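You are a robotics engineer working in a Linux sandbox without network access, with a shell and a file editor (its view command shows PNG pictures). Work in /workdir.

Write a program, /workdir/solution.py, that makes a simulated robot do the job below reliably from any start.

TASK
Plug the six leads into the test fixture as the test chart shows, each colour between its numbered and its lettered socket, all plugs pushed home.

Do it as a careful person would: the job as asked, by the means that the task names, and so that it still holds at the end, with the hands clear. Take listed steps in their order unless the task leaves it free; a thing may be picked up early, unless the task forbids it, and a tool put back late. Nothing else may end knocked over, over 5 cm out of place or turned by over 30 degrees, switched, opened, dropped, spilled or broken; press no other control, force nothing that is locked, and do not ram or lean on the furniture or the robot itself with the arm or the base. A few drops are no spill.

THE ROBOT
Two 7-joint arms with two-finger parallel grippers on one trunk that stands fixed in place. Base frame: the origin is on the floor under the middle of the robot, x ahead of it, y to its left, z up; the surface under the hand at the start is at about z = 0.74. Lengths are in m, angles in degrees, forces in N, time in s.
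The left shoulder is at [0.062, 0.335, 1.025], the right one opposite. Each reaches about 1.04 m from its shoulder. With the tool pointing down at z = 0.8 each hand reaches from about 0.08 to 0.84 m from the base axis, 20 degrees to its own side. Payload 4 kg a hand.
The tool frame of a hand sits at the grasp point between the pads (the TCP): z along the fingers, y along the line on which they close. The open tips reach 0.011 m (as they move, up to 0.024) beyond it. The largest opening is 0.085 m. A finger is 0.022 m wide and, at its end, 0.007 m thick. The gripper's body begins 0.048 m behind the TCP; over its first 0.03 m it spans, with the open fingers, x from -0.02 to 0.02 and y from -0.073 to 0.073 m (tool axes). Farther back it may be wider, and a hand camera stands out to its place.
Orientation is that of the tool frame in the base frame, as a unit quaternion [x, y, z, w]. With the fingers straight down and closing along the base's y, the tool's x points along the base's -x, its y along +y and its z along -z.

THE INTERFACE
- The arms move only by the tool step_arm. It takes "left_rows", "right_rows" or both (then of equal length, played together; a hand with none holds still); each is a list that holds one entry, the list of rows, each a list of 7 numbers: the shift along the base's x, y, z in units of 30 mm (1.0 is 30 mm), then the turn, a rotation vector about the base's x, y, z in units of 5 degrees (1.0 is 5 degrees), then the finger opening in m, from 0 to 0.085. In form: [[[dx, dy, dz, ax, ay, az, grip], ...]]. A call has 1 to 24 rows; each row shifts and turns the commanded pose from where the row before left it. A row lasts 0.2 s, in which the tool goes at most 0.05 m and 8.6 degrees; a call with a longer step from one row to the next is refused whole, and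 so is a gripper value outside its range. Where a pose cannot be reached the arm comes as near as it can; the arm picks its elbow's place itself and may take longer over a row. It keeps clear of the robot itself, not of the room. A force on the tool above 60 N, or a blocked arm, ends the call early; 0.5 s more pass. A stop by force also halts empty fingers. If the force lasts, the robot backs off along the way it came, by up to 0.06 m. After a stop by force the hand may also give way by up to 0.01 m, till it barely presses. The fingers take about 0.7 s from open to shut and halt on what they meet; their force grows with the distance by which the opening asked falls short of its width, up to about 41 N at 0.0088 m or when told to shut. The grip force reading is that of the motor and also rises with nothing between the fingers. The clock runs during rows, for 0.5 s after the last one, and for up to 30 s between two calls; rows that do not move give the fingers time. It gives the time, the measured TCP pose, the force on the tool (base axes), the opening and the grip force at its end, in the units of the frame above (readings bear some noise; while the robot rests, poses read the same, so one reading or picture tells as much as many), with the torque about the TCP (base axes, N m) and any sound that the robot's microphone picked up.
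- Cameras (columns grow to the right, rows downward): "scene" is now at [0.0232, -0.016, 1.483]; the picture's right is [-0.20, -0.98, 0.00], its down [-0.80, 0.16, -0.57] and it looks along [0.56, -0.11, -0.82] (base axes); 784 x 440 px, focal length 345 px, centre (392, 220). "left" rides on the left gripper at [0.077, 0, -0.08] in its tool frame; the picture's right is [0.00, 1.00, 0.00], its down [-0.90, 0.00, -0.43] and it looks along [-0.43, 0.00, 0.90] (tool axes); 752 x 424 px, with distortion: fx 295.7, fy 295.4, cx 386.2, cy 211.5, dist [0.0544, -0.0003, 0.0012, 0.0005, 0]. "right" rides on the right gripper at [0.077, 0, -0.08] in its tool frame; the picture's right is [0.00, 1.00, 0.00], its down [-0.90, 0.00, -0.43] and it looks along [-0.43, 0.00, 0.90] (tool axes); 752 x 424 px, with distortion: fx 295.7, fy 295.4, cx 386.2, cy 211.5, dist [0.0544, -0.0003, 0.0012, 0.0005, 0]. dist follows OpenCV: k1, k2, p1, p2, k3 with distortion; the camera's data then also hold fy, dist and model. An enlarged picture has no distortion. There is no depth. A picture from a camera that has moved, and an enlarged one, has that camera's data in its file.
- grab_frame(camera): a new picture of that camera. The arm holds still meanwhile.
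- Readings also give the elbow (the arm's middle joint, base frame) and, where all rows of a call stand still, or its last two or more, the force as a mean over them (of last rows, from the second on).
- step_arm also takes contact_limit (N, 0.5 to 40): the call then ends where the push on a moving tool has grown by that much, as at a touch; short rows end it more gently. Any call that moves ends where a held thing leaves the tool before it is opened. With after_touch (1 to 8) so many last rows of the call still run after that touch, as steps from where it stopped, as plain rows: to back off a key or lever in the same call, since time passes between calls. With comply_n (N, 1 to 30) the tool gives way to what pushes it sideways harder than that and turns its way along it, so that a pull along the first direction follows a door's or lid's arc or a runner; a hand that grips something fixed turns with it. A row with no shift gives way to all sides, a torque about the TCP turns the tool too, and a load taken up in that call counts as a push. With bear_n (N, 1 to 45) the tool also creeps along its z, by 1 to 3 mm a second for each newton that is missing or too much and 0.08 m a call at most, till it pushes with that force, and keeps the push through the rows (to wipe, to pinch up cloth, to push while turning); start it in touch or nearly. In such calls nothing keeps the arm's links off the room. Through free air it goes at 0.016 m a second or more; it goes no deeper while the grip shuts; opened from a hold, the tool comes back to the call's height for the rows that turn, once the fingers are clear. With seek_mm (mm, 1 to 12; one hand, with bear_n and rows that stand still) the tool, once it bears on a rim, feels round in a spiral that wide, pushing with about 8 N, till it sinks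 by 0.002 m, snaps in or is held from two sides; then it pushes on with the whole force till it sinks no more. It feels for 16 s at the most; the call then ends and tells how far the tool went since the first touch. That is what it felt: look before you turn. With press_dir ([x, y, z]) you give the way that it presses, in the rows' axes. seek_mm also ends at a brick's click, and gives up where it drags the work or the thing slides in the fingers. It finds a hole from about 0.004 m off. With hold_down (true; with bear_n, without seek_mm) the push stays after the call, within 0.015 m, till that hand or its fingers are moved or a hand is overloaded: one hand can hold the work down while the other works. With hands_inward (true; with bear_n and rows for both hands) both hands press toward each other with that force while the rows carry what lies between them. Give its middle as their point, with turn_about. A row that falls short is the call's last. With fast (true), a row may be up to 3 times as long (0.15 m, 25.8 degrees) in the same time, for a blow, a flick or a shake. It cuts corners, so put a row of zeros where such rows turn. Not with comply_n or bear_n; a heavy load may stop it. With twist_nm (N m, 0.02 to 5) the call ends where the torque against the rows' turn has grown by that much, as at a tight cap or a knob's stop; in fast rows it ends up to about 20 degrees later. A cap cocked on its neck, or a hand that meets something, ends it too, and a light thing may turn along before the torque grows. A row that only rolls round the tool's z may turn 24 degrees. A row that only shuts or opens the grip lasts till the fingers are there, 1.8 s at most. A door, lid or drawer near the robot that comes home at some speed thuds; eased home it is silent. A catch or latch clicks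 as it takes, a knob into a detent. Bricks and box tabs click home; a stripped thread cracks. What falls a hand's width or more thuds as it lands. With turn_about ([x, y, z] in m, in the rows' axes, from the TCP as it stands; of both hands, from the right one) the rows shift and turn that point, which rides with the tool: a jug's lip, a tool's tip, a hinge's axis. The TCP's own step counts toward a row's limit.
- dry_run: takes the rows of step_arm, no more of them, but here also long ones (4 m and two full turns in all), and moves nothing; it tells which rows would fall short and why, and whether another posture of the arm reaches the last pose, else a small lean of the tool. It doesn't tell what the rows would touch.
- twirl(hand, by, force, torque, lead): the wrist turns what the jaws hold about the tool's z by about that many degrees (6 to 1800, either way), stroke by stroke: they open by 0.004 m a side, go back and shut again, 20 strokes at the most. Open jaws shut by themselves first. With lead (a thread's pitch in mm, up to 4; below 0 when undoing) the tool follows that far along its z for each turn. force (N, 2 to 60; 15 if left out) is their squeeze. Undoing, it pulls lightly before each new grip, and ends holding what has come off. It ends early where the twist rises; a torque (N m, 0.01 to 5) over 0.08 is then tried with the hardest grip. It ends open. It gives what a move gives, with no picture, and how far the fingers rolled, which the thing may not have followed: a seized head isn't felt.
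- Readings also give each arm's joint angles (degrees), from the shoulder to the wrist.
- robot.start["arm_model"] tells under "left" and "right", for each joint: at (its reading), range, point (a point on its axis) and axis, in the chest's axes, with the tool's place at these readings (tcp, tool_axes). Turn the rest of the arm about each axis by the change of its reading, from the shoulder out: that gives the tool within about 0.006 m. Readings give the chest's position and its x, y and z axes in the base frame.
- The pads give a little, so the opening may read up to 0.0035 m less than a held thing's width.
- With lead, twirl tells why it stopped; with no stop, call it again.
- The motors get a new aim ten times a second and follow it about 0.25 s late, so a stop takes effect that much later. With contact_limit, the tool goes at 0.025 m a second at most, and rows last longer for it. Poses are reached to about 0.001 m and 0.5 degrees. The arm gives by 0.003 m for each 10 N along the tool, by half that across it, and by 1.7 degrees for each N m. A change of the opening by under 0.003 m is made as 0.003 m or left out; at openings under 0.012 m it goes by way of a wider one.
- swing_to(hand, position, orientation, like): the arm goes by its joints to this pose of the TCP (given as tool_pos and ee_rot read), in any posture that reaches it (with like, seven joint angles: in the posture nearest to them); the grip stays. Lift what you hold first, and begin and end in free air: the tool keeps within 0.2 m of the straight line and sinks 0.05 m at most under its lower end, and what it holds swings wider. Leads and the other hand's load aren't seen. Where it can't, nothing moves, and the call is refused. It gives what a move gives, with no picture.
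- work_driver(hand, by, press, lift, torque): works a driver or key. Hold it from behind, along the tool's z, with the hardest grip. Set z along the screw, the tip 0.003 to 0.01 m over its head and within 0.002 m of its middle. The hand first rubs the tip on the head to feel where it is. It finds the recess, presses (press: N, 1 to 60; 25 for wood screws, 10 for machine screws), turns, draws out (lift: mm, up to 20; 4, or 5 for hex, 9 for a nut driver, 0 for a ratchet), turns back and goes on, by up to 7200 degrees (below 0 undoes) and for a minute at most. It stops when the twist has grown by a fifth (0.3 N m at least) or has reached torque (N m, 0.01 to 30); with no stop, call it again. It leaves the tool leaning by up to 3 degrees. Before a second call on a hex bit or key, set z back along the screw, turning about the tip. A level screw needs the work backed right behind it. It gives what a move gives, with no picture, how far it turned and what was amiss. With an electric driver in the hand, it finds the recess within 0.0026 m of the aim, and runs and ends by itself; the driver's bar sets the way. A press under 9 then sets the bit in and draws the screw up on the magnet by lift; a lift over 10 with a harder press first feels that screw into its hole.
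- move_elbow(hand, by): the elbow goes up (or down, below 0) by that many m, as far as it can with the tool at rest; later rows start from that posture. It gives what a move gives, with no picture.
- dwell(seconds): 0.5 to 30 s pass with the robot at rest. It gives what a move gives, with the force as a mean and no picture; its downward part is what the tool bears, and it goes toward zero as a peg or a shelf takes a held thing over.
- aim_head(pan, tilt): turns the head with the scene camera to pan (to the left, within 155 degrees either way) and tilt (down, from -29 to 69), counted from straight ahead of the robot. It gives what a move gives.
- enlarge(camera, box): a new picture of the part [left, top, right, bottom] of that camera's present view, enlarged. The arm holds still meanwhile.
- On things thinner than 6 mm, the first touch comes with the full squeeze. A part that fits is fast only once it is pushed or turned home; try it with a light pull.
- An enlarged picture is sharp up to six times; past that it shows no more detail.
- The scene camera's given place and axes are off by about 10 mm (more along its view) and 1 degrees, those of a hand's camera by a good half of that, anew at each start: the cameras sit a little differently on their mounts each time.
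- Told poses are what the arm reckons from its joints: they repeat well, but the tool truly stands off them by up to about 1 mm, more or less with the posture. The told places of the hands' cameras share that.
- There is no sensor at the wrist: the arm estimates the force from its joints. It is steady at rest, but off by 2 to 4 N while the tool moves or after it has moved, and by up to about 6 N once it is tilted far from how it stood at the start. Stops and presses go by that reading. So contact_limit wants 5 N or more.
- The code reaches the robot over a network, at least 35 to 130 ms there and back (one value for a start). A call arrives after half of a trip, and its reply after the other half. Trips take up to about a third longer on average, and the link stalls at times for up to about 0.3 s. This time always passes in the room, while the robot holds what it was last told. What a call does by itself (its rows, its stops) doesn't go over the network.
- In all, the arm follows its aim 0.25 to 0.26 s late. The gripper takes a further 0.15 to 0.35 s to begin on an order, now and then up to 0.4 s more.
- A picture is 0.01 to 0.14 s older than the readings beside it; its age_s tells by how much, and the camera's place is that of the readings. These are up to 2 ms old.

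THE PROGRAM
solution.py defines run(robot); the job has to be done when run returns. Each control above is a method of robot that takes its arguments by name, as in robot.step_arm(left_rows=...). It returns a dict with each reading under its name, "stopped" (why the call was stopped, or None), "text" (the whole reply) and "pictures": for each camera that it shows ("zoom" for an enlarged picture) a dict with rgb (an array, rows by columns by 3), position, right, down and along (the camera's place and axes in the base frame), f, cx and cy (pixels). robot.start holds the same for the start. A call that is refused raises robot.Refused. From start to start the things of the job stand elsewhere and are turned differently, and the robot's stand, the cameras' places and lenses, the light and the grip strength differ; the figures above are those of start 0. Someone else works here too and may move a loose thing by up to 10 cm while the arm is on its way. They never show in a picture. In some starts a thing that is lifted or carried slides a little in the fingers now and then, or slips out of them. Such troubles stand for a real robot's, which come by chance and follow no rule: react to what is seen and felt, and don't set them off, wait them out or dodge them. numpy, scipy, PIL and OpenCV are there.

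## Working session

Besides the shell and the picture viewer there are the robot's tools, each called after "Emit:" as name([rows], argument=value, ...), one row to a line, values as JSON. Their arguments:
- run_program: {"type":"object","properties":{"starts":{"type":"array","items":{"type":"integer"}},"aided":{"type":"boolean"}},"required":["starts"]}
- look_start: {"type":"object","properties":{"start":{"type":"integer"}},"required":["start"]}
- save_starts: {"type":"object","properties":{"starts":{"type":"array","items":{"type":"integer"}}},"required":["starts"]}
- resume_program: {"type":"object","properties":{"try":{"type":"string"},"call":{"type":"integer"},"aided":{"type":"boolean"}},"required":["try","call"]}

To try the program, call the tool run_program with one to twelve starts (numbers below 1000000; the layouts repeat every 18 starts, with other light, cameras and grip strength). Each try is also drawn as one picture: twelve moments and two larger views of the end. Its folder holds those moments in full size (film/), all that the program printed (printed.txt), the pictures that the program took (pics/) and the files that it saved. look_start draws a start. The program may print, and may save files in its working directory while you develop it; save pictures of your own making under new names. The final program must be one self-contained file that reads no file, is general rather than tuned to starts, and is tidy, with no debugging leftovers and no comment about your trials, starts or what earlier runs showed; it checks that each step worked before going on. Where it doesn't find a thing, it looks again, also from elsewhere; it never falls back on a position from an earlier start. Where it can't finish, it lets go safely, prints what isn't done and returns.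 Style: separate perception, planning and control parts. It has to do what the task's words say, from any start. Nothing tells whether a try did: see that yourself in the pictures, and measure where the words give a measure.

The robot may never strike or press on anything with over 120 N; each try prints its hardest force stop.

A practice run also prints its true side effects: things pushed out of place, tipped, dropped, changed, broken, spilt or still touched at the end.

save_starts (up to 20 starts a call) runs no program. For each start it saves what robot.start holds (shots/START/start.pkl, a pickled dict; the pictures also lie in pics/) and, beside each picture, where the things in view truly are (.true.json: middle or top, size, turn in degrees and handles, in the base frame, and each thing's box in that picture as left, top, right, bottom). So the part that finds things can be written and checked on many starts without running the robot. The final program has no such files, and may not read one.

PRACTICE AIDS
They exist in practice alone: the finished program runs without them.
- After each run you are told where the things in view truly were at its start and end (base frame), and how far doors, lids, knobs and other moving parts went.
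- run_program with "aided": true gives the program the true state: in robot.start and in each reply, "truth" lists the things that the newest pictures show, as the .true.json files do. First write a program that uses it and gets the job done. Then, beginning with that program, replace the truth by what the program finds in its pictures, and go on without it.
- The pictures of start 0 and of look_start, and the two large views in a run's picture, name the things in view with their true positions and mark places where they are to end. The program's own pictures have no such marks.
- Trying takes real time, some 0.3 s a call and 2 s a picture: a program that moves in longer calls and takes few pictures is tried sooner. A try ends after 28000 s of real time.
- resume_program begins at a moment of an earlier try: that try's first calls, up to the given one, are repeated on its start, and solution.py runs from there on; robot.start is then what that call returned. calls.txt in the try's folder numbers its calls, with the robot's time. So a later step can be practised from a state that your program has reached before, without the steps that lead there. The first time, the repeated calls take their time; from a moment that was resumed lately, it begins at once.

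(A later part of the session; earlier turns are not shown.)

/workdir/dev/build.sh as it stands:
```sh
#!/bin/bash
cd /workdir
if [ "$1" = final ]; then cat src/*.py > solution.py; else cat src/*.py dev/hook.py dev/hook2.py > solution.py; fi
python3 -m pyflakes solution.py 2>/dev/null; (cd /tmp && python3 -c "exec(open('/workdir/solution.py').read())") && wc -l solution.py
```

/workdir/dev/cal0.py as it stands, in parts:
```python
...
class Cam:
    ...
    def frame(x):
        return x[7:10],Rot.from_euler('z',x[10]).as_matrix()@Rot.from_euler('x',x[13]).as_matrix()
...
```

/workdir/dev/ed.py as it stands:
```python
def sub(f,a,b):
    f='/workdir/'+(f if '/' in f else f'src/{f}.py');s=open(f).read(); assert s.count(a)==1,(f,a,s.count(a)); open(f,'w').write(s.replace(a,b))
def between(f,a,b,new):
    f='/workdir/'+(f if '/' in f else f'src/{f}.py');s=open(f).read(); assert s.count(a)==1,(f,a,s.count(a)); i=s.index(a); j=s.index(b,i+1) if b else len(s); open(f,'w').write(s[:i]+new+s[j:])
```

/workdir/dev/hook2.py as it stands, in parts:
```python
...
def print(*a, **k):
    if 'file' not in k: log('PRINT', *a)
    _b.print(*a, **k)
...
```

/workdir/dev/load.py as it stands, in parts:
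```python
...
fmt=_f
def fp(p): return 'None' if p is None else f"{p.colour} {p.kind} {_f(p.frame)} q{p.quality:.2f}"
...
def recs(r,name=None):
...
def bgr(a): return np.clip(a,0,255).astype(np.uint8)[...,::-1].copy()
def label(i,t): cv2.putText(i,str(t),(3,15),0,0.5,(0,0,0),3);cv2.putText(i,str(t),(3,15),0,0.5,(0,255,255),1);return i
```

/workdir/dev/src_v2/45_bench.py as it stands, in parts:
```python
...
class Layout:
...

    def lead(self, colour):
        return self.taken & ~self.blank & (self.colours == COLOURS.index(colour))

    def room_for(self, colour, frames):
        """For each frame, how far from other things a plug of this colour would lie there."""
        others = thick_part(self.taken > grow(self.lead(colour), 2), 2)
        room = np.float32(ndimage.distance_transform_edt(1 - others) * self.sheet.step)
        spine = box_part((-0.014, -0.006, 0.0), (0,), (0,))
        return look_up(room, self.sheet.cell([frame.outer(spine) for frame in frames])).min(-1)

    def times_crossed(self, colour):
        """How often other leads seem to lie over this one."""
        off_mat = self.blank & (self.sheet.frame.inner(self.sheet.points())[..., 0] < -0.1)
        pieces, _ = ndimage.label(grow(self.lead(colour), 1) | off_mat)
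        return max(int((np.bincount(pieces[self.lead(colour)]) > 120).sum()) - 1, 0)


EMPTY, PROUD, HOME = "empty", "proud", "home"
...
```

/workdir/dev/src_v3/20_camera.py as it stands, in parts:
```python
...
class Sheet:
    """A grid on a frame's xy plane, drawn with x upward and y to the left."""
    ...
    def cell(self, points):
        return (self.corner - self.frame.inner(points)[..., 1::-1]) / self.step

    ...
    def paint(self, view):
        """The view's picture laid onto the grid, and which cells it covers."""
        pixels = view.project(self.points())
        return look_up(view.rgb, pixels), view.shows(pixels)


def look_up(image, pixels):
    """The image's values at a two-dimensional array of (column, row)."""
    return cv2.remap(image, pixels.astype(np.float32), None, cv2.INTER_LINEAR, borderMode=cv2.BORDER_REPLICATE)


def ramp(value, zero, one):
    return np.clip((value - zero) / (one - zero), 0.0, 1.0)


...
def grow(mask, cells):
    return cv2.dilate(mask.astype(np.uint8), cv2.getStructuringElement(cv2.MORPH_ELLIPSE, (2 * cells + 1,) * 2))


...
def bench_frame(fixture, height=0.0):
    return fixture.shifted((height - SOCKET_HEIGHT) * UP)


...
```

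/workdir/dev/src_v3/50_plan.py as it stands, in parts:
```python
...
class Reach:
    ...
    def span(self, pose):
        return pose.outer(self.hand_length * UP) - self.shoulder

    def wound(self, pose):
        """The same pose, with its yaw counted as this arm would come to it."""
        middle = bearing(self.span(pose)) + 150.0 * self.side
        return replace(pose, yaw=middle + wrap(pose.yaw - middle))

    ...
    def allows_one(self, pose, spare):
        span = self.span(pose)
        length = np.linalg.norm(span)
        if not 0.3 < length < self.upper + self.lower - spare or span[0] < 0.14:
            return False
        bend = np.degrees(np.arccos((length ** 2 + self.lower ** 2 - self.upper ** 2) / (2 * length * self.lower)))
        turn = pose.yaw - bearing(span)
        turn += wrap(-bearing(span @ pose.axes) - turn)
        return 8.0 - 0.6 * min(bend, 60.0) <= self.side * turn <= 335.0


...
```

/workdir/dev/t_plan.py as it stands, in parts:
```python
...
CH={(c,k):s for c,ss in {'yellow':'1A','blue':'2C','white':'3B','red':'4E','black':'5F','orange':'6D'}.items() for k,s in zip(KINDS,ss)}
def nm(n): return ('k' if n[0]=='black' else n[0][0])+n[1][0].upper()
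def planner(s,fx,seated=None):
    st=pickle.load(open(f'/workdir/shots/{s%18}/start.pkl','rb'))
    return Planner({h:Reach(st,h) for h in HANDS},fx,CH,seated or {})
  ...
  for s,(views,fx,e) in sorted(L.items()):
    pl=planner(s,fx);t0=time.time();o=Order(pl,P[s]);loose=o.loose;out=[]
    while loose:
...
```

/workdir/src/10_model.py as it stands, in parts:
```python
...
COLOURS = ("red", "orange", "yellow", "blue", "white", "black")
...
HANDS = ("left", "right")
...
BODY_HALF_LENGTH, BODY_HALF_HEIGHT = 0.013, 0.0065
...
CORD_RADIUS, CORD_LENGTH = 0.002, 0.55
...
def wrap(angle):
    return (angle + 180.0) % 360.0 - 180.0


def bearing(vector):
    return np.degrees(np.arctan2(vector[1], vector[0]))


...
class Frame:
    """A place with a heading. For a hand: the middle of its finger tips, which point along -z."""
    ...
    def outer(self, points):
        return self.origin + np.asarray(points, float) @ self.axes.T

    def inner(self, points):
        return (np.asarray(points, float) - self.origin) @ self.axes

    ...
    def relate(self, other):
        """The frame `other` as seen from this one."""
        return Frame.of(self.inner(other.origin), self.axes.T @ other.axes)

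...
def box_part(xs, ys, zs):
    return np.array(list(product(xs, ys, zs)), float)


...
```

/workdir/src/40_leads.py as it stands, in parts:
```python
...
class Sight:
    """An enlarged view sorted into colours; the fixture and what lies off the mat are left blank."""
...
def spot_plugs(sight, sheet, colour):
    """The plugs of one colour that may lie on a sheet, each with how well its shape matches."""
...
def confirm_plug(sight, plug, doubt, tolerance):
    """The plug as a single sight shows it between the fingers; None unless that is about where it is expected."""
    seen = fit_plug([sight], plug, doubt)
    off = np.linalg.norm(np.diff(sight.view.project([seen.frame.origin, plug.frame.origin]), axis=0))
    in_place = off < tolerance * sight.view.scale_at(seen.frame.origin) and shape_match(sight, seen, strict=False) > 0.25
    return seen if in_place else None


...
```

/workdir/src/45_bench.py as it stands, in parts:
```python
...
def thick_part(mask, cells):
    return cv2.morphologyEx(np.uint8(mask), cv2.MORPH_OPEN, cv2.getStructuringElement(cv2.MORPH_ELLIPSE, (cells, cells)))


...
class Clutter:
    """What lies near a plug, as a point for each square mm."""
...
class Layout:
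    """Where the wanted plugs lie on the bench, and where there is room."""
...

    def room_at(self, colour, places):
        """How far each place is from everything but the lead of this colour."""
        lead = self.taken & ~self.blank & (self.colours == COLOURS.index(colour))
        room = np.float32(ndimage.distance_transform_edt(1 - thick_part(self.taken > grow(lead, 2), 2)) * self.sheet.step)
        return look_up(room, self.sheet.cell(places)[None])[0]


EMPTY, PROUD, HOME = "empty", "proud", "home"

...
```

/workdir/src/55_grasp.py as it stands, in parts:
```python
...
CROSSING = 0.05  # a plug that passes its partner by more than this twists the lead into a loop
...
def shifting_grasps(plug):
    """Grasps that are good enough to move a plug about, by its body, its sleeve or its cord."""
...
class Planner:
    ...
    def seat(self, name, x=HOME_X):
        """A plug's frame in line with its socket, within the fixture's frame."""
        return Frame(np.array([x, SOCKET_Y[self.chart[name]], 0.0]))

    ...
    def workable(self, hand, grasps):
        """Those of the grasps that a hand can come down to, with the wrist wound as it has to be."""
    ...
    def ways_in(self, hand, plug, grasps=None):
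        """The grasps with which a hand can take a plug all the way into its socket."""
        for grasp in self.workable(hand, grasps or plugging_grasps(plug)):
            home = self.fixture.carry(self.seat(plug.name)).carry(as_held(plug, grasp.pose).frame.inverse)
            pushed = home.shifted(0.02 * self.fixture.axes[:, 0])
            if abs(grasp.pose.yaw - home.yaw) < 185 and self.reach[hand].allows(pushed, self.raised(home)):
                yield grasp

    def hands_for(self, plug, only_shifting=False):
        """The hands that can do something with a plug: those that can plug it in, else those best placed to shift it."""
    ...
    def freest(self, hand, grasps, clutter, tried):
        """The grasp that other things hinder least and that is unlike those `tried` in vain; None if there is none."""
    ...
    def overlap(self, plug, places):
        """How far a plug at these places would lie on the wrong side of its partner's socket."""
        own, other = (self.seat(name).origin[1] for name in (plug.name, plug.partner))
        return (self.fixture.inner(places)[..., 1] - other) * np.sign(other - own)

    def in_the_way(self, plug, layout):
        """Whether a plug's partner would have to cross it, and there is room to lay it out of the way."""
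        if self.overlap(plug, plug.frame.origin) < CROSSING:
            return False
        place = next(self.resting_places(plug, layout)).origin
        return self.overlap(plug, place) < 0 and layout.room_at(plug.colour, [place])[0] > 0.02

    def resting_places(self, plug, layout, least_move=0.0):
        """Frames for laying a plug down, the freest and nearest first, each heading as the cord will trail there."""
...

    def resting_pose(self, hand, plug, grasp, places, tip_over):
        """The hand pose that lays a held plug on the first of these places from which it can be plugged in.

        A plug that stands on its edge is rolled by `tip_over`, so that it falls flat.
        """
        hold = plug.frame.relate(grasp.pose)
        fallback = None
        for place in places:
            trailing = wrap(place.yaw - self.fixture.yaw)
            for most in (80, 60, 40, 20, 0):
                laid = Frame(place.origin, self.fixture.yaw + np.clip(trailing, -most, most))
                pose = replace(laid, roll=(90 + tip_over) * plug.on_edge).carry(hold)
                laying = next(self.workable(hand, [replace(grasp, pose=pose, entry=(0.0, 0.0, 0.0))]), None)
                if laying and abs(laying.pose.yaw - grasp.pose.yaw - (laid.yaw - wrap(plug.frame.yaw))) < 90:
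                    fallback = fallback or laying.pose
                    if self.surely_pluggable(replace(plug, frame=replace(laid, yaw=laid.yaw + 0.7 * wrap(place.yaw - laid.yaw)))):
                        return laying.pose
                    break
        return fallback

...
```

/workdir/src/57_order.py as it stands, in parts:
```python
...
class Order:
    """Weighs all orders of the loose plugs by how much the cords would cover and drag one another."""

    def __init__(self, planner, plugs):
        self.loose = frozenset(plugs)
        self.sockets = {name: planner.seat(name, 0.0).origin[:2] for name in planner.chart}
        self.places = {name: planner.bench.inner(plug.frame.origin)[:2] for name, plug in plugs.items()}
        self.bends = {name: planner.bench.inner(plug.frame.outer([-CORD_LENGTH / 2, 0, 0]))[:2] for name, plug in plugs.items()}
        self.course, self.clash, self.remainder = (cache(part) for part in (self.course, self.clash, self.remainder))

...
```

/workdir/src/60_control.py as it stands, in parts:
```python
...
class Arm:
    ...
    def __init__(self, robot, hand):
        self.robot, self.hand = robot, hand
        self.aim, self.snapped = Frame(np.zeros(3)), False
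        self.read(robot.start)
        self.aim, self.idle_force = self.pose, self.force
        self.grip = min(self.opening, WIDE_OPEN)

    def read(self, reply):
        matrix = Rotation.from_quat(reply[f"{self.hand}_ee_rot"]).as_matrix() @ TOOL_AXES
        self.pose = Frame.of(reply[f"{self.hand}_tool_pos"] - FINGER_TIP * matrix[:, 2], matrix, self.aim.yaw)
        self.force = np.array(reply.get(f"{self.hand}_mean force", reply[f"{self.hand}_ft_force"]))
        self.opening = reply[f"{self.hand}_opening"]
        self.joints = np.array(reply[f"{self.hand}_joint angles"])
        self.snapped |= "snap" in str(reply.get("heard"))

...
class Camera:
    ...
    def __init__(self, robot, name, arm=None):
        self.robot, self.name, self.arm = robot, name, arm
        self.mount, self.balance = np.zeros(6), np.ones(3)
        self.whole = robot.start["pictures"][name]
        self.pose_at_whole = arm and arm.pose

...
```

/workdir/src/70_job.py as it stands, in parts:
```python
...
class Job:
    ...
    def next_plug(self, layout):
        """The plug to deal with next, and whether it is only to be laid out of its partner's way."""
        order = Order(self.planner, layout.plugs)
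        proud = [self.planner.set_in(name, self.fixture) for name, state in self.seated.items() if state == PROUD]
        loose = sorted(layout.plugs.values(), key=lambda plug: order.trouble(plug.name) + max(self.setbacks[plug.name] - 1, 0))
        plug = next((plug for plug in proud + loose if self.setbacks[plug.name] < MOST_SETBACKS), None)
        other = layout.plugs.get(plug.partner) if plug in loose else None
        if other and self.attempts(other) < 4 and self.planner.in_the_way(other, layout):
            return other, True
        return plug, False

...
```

```bash
cd /workdir && sed -i 's/strict=False) > 0.25/strict=False) > 0.15/' src/40_leads.py && cat > dev/t_stage.py <<'E'
exec(open('/workdir/dev/t_plan.py').read().split("if __name__")[0])
ims=[]
for s,idx in eval(sys.argv[2]).items():
    for i,(n,c,o,T) in enumerate(recs(f'{sys.argv[1]}_start{s}','layout')):
        if i not in idx: continue
        fx=o[1];Lo=Layout([Sight(x.view,o[1],o[2]) for x in o[0]],*o[1:4]);pl=planner(s,fx,{n:HOME for n in CH if n not in o[3]})
        sh=Sheet(bench_frame(fx,0.004),(-0.39,0.045),(-.48,.48),0.0017);img=np.zeros(sh.shape+(3,),np.float32)
        for x in o[0]: p,m=sh.paint(x.view); img[m]=p[m]
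        img=bgr(img)
        for p in Lo.plugs.values():
            t0=time.time()
            if pl.overlap(p,p.frame.origin)>CROSSING or not any(any(pl.ways_in(h,p)) for h in HANDS):
                w=pl.in_the_way(p,Lo);h=pl.hands_for(p,True)[0]
                g=pl.freest(h,pl.workable(h,shifting_grasps(p)),Clutter(np.zeros((0,3)),np.zeros((0,3))),[])
                pose=pl.resting_pose(h,p,g,pl.resting_places(p,Lo),42)
                print(s,i,nm(p.name),w,h,fmt(g.pose),fmt(pose and fx.relate(pose)),fmt(fx.relate(next(pl.resting_places(p,Lo)))),f'{time.time()-t0:.1f}s')
                if pose: cv2.arrowedLine(img,tuple(np.int32(sh.cell(pose.outer([-.03,0,0])))),tuple(np.int32(sh.cell(pose.outer([.02,0,0])))),{'red':(0,0,255),'blue':(255,0,0)}.get(p.colour,(255,0,255)),3 if w else 1)
        ims.append(label(img,f'{s}:{i}'))
while len(ims)%3: ims.append(ims[0]*0)
cv2.imwrite('/workdir/dev/a.png',np.vstack([np.hstack(ims[i:i+3]) for i in range(0,len(ims),3)]))
E
python3 dev/t_stage.py 014 '{4:[9,12],8:[8,10],5:[18],9:[18],3:[15,18],13:[12]}'
```

```text
4 9 bT True right (468.6 -197.5 740.4 | -7.5 -0.0 0.0) (-122.7 -61.3 -49.4 | 24.9 -0.0 0.0) (-120.0 -60.0 -43.5 | 24.9 -0.0 0.0) 0.4s
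4 9 rB True left (541.2 342.2 740.4 | 37.5 -0.0 0.0) (-281.5 42.6 -49.4 | -60.0 -0.0 0.0) (-280.0 40.0 -43.5 | -116.2 -0.0 0.0) 0.4s
4 12 bT True right (479.8 -199.0 740.4 | -75.0 -0.0 0.0) (-290.5 57.0 -49.4 | 80.0 -0.0 0.0) (-290.0 60.0 -43.5 | 123.2 -0.0 0.0) 0.4s
8 8 bT True right (541.9 -399.7 741.1 | 7.5 -0.0 0.0) (-304.3 -61.9 -49.4 | 40.0 -0.0 0.0) (-302.0 -60.0 -43.5 | 78.9 -0.0 0.0) 0.4s
8 8 rB True left (552.2 188.5 741.1 | -15.0 -0.0 0.0) (-133.6 62.5 -49.4 | -56.7 -0.0 0.0) (-132.0 60.0 -43.5 | -56.7 -0.0 0.0) 0.4s
8 10 rB True left (552.2 188.5 741.1 | -15.0 -0.0 0.0) (-282.5 63.0 -49.4 | -80.0 -0.0 0.0) (-282.0 60.0 -43.5 | -80.2 -0.0 0.0) 0.4s
5 18 rT False left (608.6 367.3 743.4 | 337.5 15.0 0.0) (-207.2 195.1 -46.6 | -70.9 15.0 -0.0) (-92.0 380.0 -43.5 | -24.4 -0.0 0.0) 1.7s
5 18 rB True left (596.7 307.2 740.5 | -22.5 -0.0 0.0) (-283.5 62.6 -49.4 | -60.0 -0.0 0.0) (-282.0 60.0 -43.5 | -82.6 -0.0 0.0) 0.4s
9 18 rT False left (571.0 441.7 740.6 | 337.5 -0.0 0.0) (-260.5 123.0 -49.4 | -80.0 -0.0 0.0) (-90.0 360.0 -43.5 | -23.6 -0.0 0.0) 2.1s
9 18 rB True left (534.8 391.7 740.6 | 337.5 -0.0 0.0) (-224.7 55.3 -49.4 | -72.9 -0.0 0.0) (-220.0 40.0 -43.5 | -72.9 -0.0 0.0) 0.4s
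3 15 rB True left (404.6 307.5 740.2 | 67.5 -0.0 0.0) (-270.5 47.0 -49.4 | 80.0 -0.0 0.0) (-270.0 50.0 -43.5 | 87.2 -0.0 0.0) 0.4s
3 15 bT True right (466.0 -246.3 740.2 | -30.0 -0.0 0.0) (-300.9 -62.9 -49.4 | 72.5 -0.0 0.0) (-300.0 -60.0 -43.5 | 72.5 -0.0 0.0) 0.3s
3 18 bT True right (438.8 -187.9 740.2 | -75.0 -0.0 0.0) (-132.6 -58.5 -49.4 | -30.3 -0.0 0.0) (-130.0 -60.0 -43.5 | -30.3 -0.0 0.0) 0.4s
3 18 rB True left (405.7 307.5 740.2 | 67.5 -0.0 0.0) (-310.5 -47.0 -49.4 | -80.0 -0.0 0.0) (-310.0 -50.0 -43.5 | -122.0 -0.0 0.0) 0.4s
13 12 bT True right (456.6 -278.1 740.1 | -22.5 -0.0 0.0) (-291.4 -22.6 -49.4 | 61.2 -0.0 0.0) (-290.0 -20.0 -43.5 | 61.2 -0.0 0.0) 0.4s
```

View /workdir/dev/a.png

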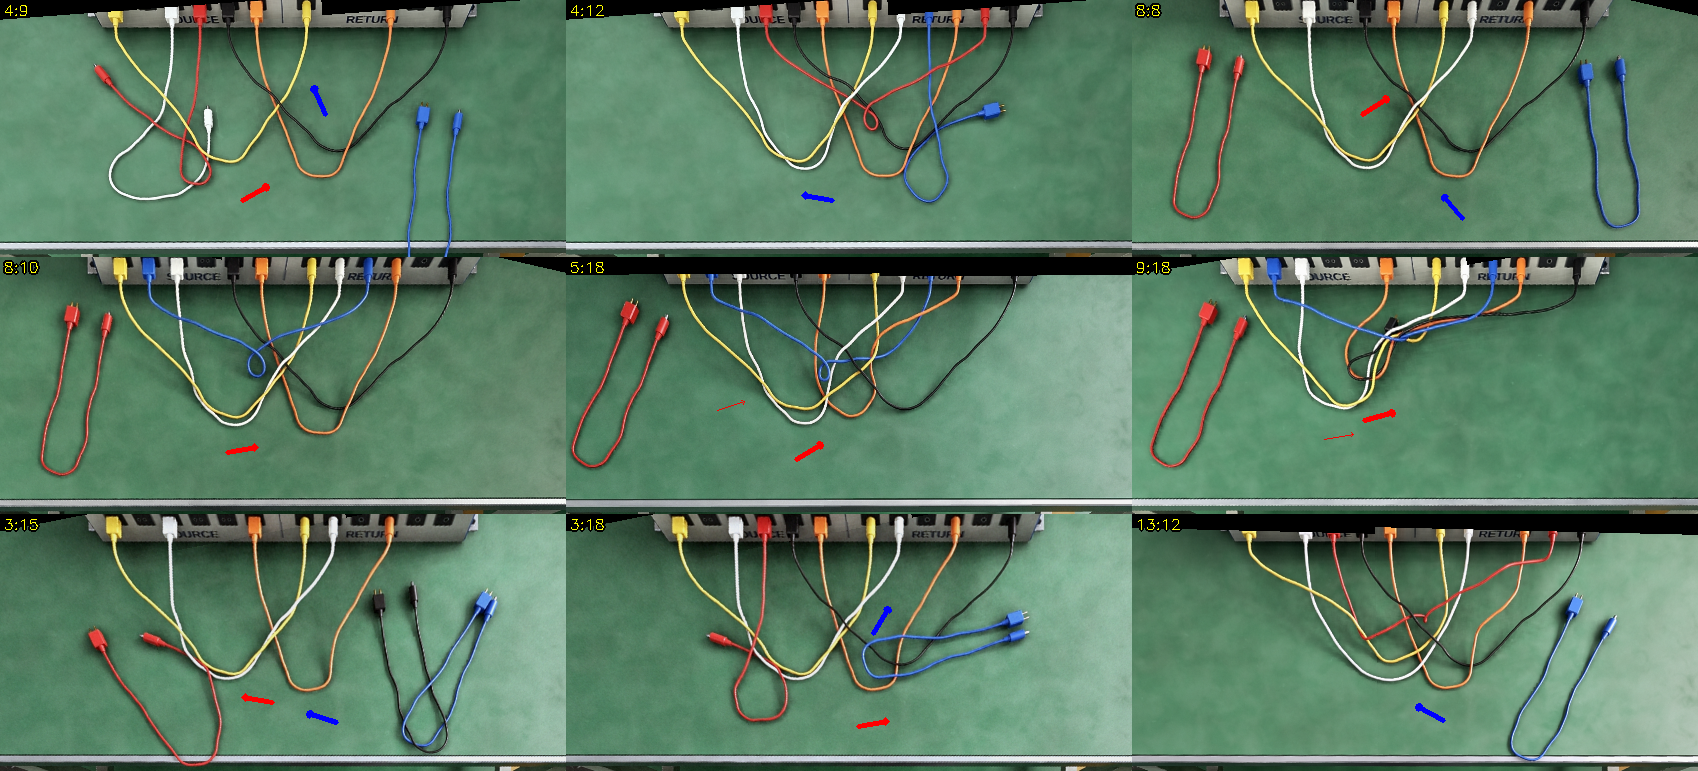

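```bash
cd /workdir && cat > /tmp/e4.py <<'E'
exec(open('/workdir/dev/ed.py').read())
between('45_bench','''    def room_at(''','''EMPTY, PROUD''','''    def lead(self, colour):
        return self.taken & ~self.blank & (self.colours == COLOURS.index(colour))

    def room_at(self, colour, places):
        """How far each of a table of places is from everything but the lead of this colour."""
        others = thick_part(self.taken > grow(self.lead(colour), 2), 2)
        return look_up(np.float32(ndimage.distance_transform_edt(1 - others) * self.sheet.step), self.sheet.cell(places))

    def bend(self, plug, other_end):
        """Where a plug's cord turns back: the visible part that is furthest from both ends."""
        _, parts, stats, _ = cv2.connectedComponentsWithStats(thick_part(self.lead(plug.colour), 2))
        points = np.vstack([plug.frame.outer([-0.08, 0, 0]), self.sheet.points()[(parts > 0) & (stats[parts, 4] > 150)]])
        lengths = np.linalg.norm(points - plug.frame.origin, axis=1) + np.linalg.norm(points - other_end, axis=1)
        return points[np.argmax(lengths * (lengths < CORD_LENGTH + 0.06))]


''')
between('55_grasp','''        return self.overlap(plug, place) < 0 and''','''    def resting_pose(''','''        return self.overlap(plug, place) < 0 and layout.room_at(plug.colour, [[place]]).item() > 0.02

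    def other_end(self, plug, layout):
        """Where the other end of a plug's lead is; as far as that is not known, beside the plug."""
        if plug.partner in self.seated:
            return self.fixture.outer(self.seat(plug.partner).origin)
        return layout.plugs.get(plug.partner, plug).frame.origin

    def resting_places(self, plug, layout, least_move=0.0):
        """Frames for laying a plug down, the freest and nearest first, each heading as the cord will trail there."""
        places = self.bench.outer(box_part(np.arange(layout.mat_edge + 0.05, -0.085, 0.01), np.arange(-0.42, 0.42, 0.01),
                                           (BODY_HALF_HEIGHT,)))
        other = self.other_end(plug, layout)
        bend = layout.bend(plug, other)
        moves, apart, to_go = (np.linalg.norm((places - point)[:, :2], axis=1) for point
                               in (plug.frame.origin, other, self.fixture.outer(self.seat(plug.name, -0.11).origin)))
        kink = wrap(plug.frame.yaw - bearing(plug.frame.origin - bend))
        headings = bearing((places - bend).T) + kink * np.exp(-moves / 0.1)
        room = layout.room_at(plug.colour, np.linspace(places, bend, 28)[:-3])
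        cost = (moves + 5 * np.maximum(least_move - moves, 0) + 0.3 * to_go - 15 * np.minimum(room[0], 0.04)
                + np.linspace(0.15, 0.06, len(room)) @ ramp(room, 0.012, 0.0)
                + 3 * np.maximum(apart - 0.75 * CORD_LENGTH, 0) + 10 * np.maximum(0.06 - apart, 0)
                + 10 * np.maximum(self.overlap(plug, places) + 0.07, 0))
        return (Frame(places[index], headings[index]) for index in np.argsort(cost))

''')
sub('50_plan','bearing(self.span(pose)) + 150.0 * self.side','bearing(self.span(pose)) + 145.0 * self.side')
sub('50_plan','return 8.0 - 0.6 * min(bend, 60.0)','return 4.0 - 0.6 * min(bend, 60.0)')
sub('57_order','''    def __init__(self, planner, plugs):
''','''    def __init__(self, planner, layout):
        plugs = layout.plugs
''')
sub('57_order','''planner.bench.inner(plug.frame.outer([-CORD_LENGTH / 2, 0, 0]))[:2] for name, plug in plugs.items()}''','''planner.bench.inner(layout.bend(plug, planner.other_end(plug, layout)))[:2]
                      for name, plug in plugs.items()}''')
sub('70_job','Order(self.planner, layout.plugs)','Order(self.planner, layout)')
sub('dev/t_plan.py','o=Order(pl,P[s])',"o=Order(pl,type('L',(),dict(plugs=P[s],bend=lambda s,p,o:p.frame.outer([-.275,0,0])))())")
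sub('dev/t_stage.py',"            t0=time.time()\n","            t0=time.time();cv2.circle(img,tuple(np.int32(sh.cell(Lo.bend(p,pl.other_end(p,Lo))))),5,(255,0,255),1)\n")
E
python3 /tmp/e4.py; dev/build.sh; python3 dev/t_stage.py 014 '{4:[9,12],8:[8],12:[0,7],9:[11],3:[15,18],1:[22]}' | cut -c1-150
```

```text
1953 solution.py
4 9 bT True right (468.6 -197.5 740.4 | -7.5 -0.0 0.0) (-241.5 17.4 -49.4 | 60.2 -0.0 0.0) (-240.0 20.0 -43.5 | 60.2 -0.0 0.0) 0.3s
4 9 rB True left (541.2 342.2 740.4 | 37.5 -0.0 0.0) (-271.5 62.6 -49.4 | -60.0 -0.0 0.0) (-270.0 60.0 -43.5 | -90.2 -0.0 0.0) 0.3s
4 12 bT True right (479.8 -199.0 740.4 | -75.0 -0.0 0.0) (-300.5 -63.0 -49.4 | 80.0 -0.0 0.0) (-300.0 -60.0 -43.5 | 85.5 -0.0 0.0) 0.3s
8 8 bT True right (541.9 -399.7 741.1 | 7.5 -0.0 0.0) (-303.5 -62.6 -49.4 | 60.0 -0.0 0.0) (-302.0 -60.0 -43.5 | 81.5 -0.0 0.0) 0.3s
8 8 rB True left (552.2 188.5 741.1 | -15.0 -0.0 0.0) (-282.5 63.0 -49.4 | -80.0 -0.0 0.0) (-282.0 60.0 -43.5 | -81.5 -0.0 0.0) 0.3s
12 0 rB True left (617.2 308.9 743.4 | 30.0 15.0 0.0) (-271.5 62.6 -46.6 | -60.0 15.0 0.0) (-270.0 60.0 -43.5 | -80.1 -0.0 0.0) 0.2s
12 0 bT True right (551.3 -279.4 740.6 | -22.5 -0.0 0.0) (-271.1 77.2 -49.4 | 68.6 -0.0 0.0) (-270.0 80.0 -43.5 | 68.6 -0.0 0.0) 0.2s
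12 7 bT True right (585.4 -319.1 740.6 | -30.0 -0.0 0.0) (-271.3 -52.7 -49.4 | 64.4 -0.0 0.0) (-270.0 -50.0 -43.5 | 64.4 -0.0 0.0) 0.3s
12 7 rB True left (606.9 302.4 743.4 | 30.0 15.0 0.0) (-258.0 73.9 -46.6 | -60.0 15.0 0.0) (-250.0 60.0 -43.5 | -72.9 -0.0 0.0) 0.3s
9 11 bT True right (504.6 -148.9 740.6 | -52.5 -0.0 0.0) (-191.5 -12.6 -49.4 | 60.0 -0.0 0.0) (-190.0 -20.0 -43.5 | -156.2 -0.0 0.0) 0.3s
9 11 kT False left (560.4 22.9 743.4 | -22.5 15.0 0.0) (-212.5 -134.7 -46.6 | -47.4 15.0 -0.0) (-180.0 -170.0 -43.5 | -47.4 -0.0 0.0) 0.2s
9 11 rT False left (571.0 441.7 740.6 | 337.5 -0.0 0.0) (-310.5 73.0 -49.4 | -80.0 -0.0 0.0) (-90.0 360.0 -43.5 | -20.2 -0.0 0.0) 2.0s
9 11 rB True left (546.8 386.7 740.6 | -22.5 -0.0 0.0) (-311.5 62.6 -49.4 | -60.0 -0.0 0.0) (-310.0 60.0 -43.5 | -89.3 -0.0 0.0) 0.3s
3 15 bT True right (466.0 -246.3 740.2 | -30.0 -0.0 0.0) (-300.9 -62.9 -49.4 | 73.2 -0.0 0.0) (-300.0 -60.0 -43.5 | 73.2 -0.0 0.0) 0.3s
3 15 rB True left (404.6 307.5 740.2 | 67.5 -0.0 0.0) (-262.5 31.6 -49.4 | -33.2 -0.0 0.0) (-260.0 30.0 -43.5 | -33.2 -0.0 0.0) 0.3s
3 18 bT True right (438.8 -187.9 740.2 | -75.0 -0.0 0.0) (-132.7 -58.7 -49.4 | -26.0 -0.0 0.0) (-220.0 -40.0 -43.5 | -129.5 -0.0 0.0) 0.3s
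3 18 rB True left (405.7 307.5 740.2 | 67.5 -0.0 0.0) (-281.3 62.7 -49.4 | -63.5 -0.0 0.0) (-280.0 60.0 -43.5 | -63.5 -0.0 0.0) 0.3sTraceback (most recent call last):
  File "/workdir/dev/t_stage.py", line 15, in <module>
    pose=pl.resting_pose(h,p,g,pl.resting_places(p,Lo),42)
  File "<string>", line 1189, in resting_pose
AttributeError: 'NoneType' object has no attribute 'pose'
```

View /workdir/dev/a.png

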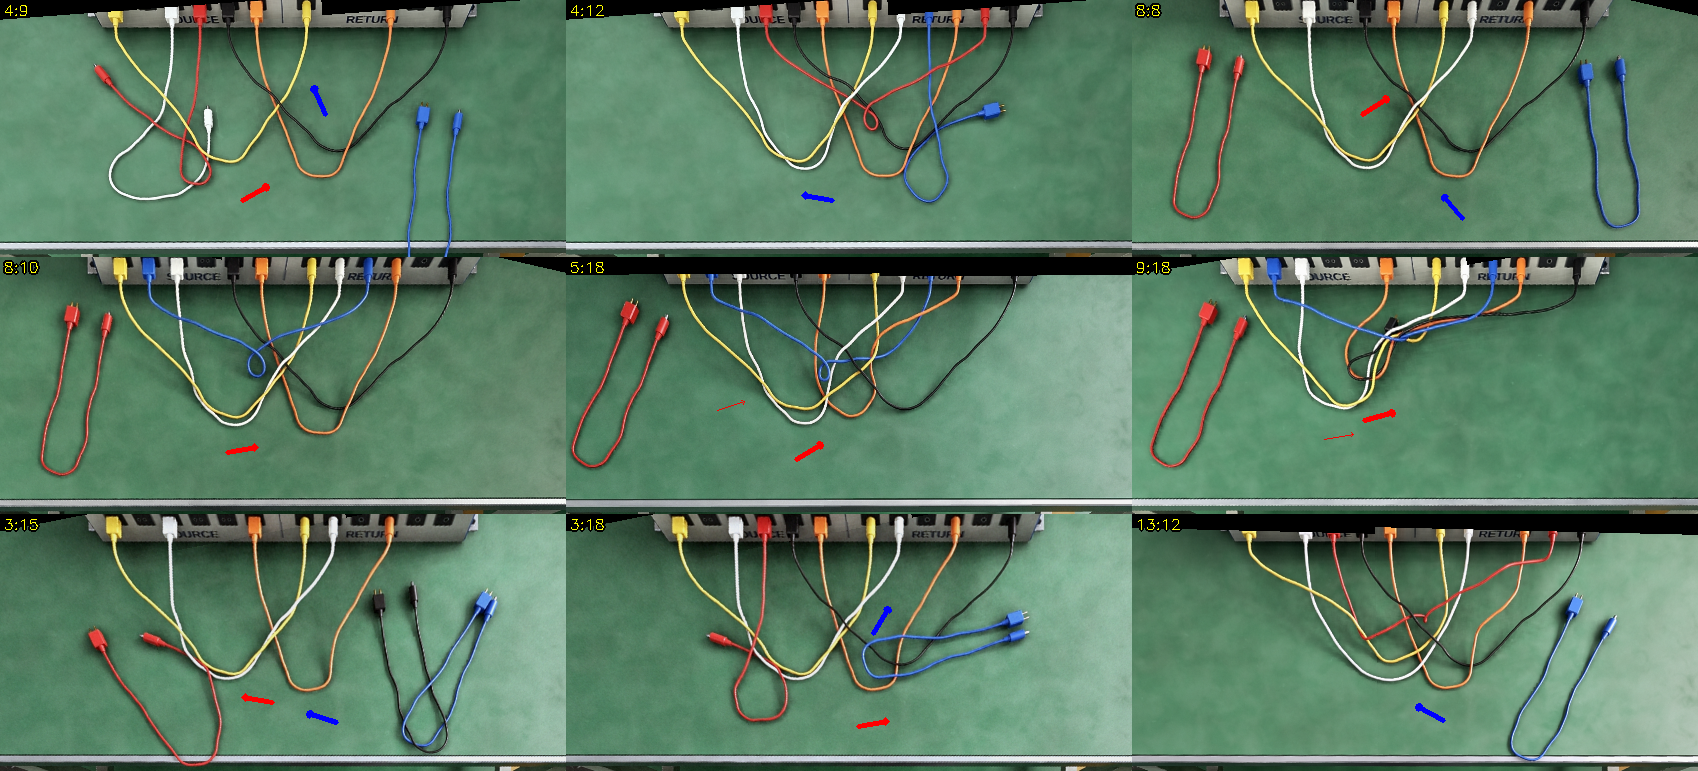

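```bash
cd /workdir; python3 - <<'E'
exec(open('/workdir/dev/load.py').read())
n,c,o,T=list(recs('014_start5','layout'))[-1]
print(T.get('red barrel plug'),o[3],o[1].origin)
v=o[0][1].view;im=bgr(v.rgb);print(im.shape)
S=Sight(v,o[1],o[2]);L=Layout([S],*o[1:4]);print([fp(p) for p in spot_plugs(S,L.sheet,'red')][:9])
cv2.imwrite('/workdir/dev/a.png',cv2.resize(im,None,fx=1.3,fy=1.3,interpolation=cv2.INTER_CUBIC))
E
grep -h MISSING runs/014*/log.txt | grep -o "^\[[0-9]* \|MISSING.*" | paste - - | head -20; grep "__init__" runs/014_start5/log.txt | tail -4 | cut -c1-200
```

```text
{'name': 'red barrel plug', 'centre': [0.65, -0.226, 0.747], 'size': [0.013, 0.013, 0.042], 'yaw': -15.0, 'tilt': 90, 'foot_top_z': [0.738, 0.755]} {('red', 'barrel')} [ 0.6749 -0.0098  0.7899]
(440, 784, 3)
['red barrel (650.2 -223.8 746.4 | -105.0 0.0 0.0) q0.89', 'red two-pin (650.2 -223.8 746.4 | -105.0 0.0 0.0) q0.46', 'red two-pin (650.2 -223.8 746.4 | -105.0 0.0 0.0) q0.40', 'red barrel (651.1 -220.8 746.4 | -105.0 0.0 0.0) q0.81', 'red two-pin (650.1 -220.8 746.4 | -105.0 0.0 0.0) q0.43', 'red two-pin (650.1 -220.8 746.4 | -105.0 0.0 0.0) q0.36', 'red barrel (650.2 -223.8 746.4 | -105.0 0.0 0.0) q0.89', 'red two-pin (650.2 -223.8 746.4 | -105.0 0.0 0.0) q0.46', 'red two-pin (650.2 -223.8 746.4 | -105.0 0.0 0.0) q0.40']
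[960 1641s] __init__ redb(-25,-214,-105,q0.9)
[960 1641s] __init__ ORDER rB 0.2
[963 1641s] __init__ redb(-25,-214,-105,q0.9)
[963 1641s] __init__ ORDER rB 0.2
```

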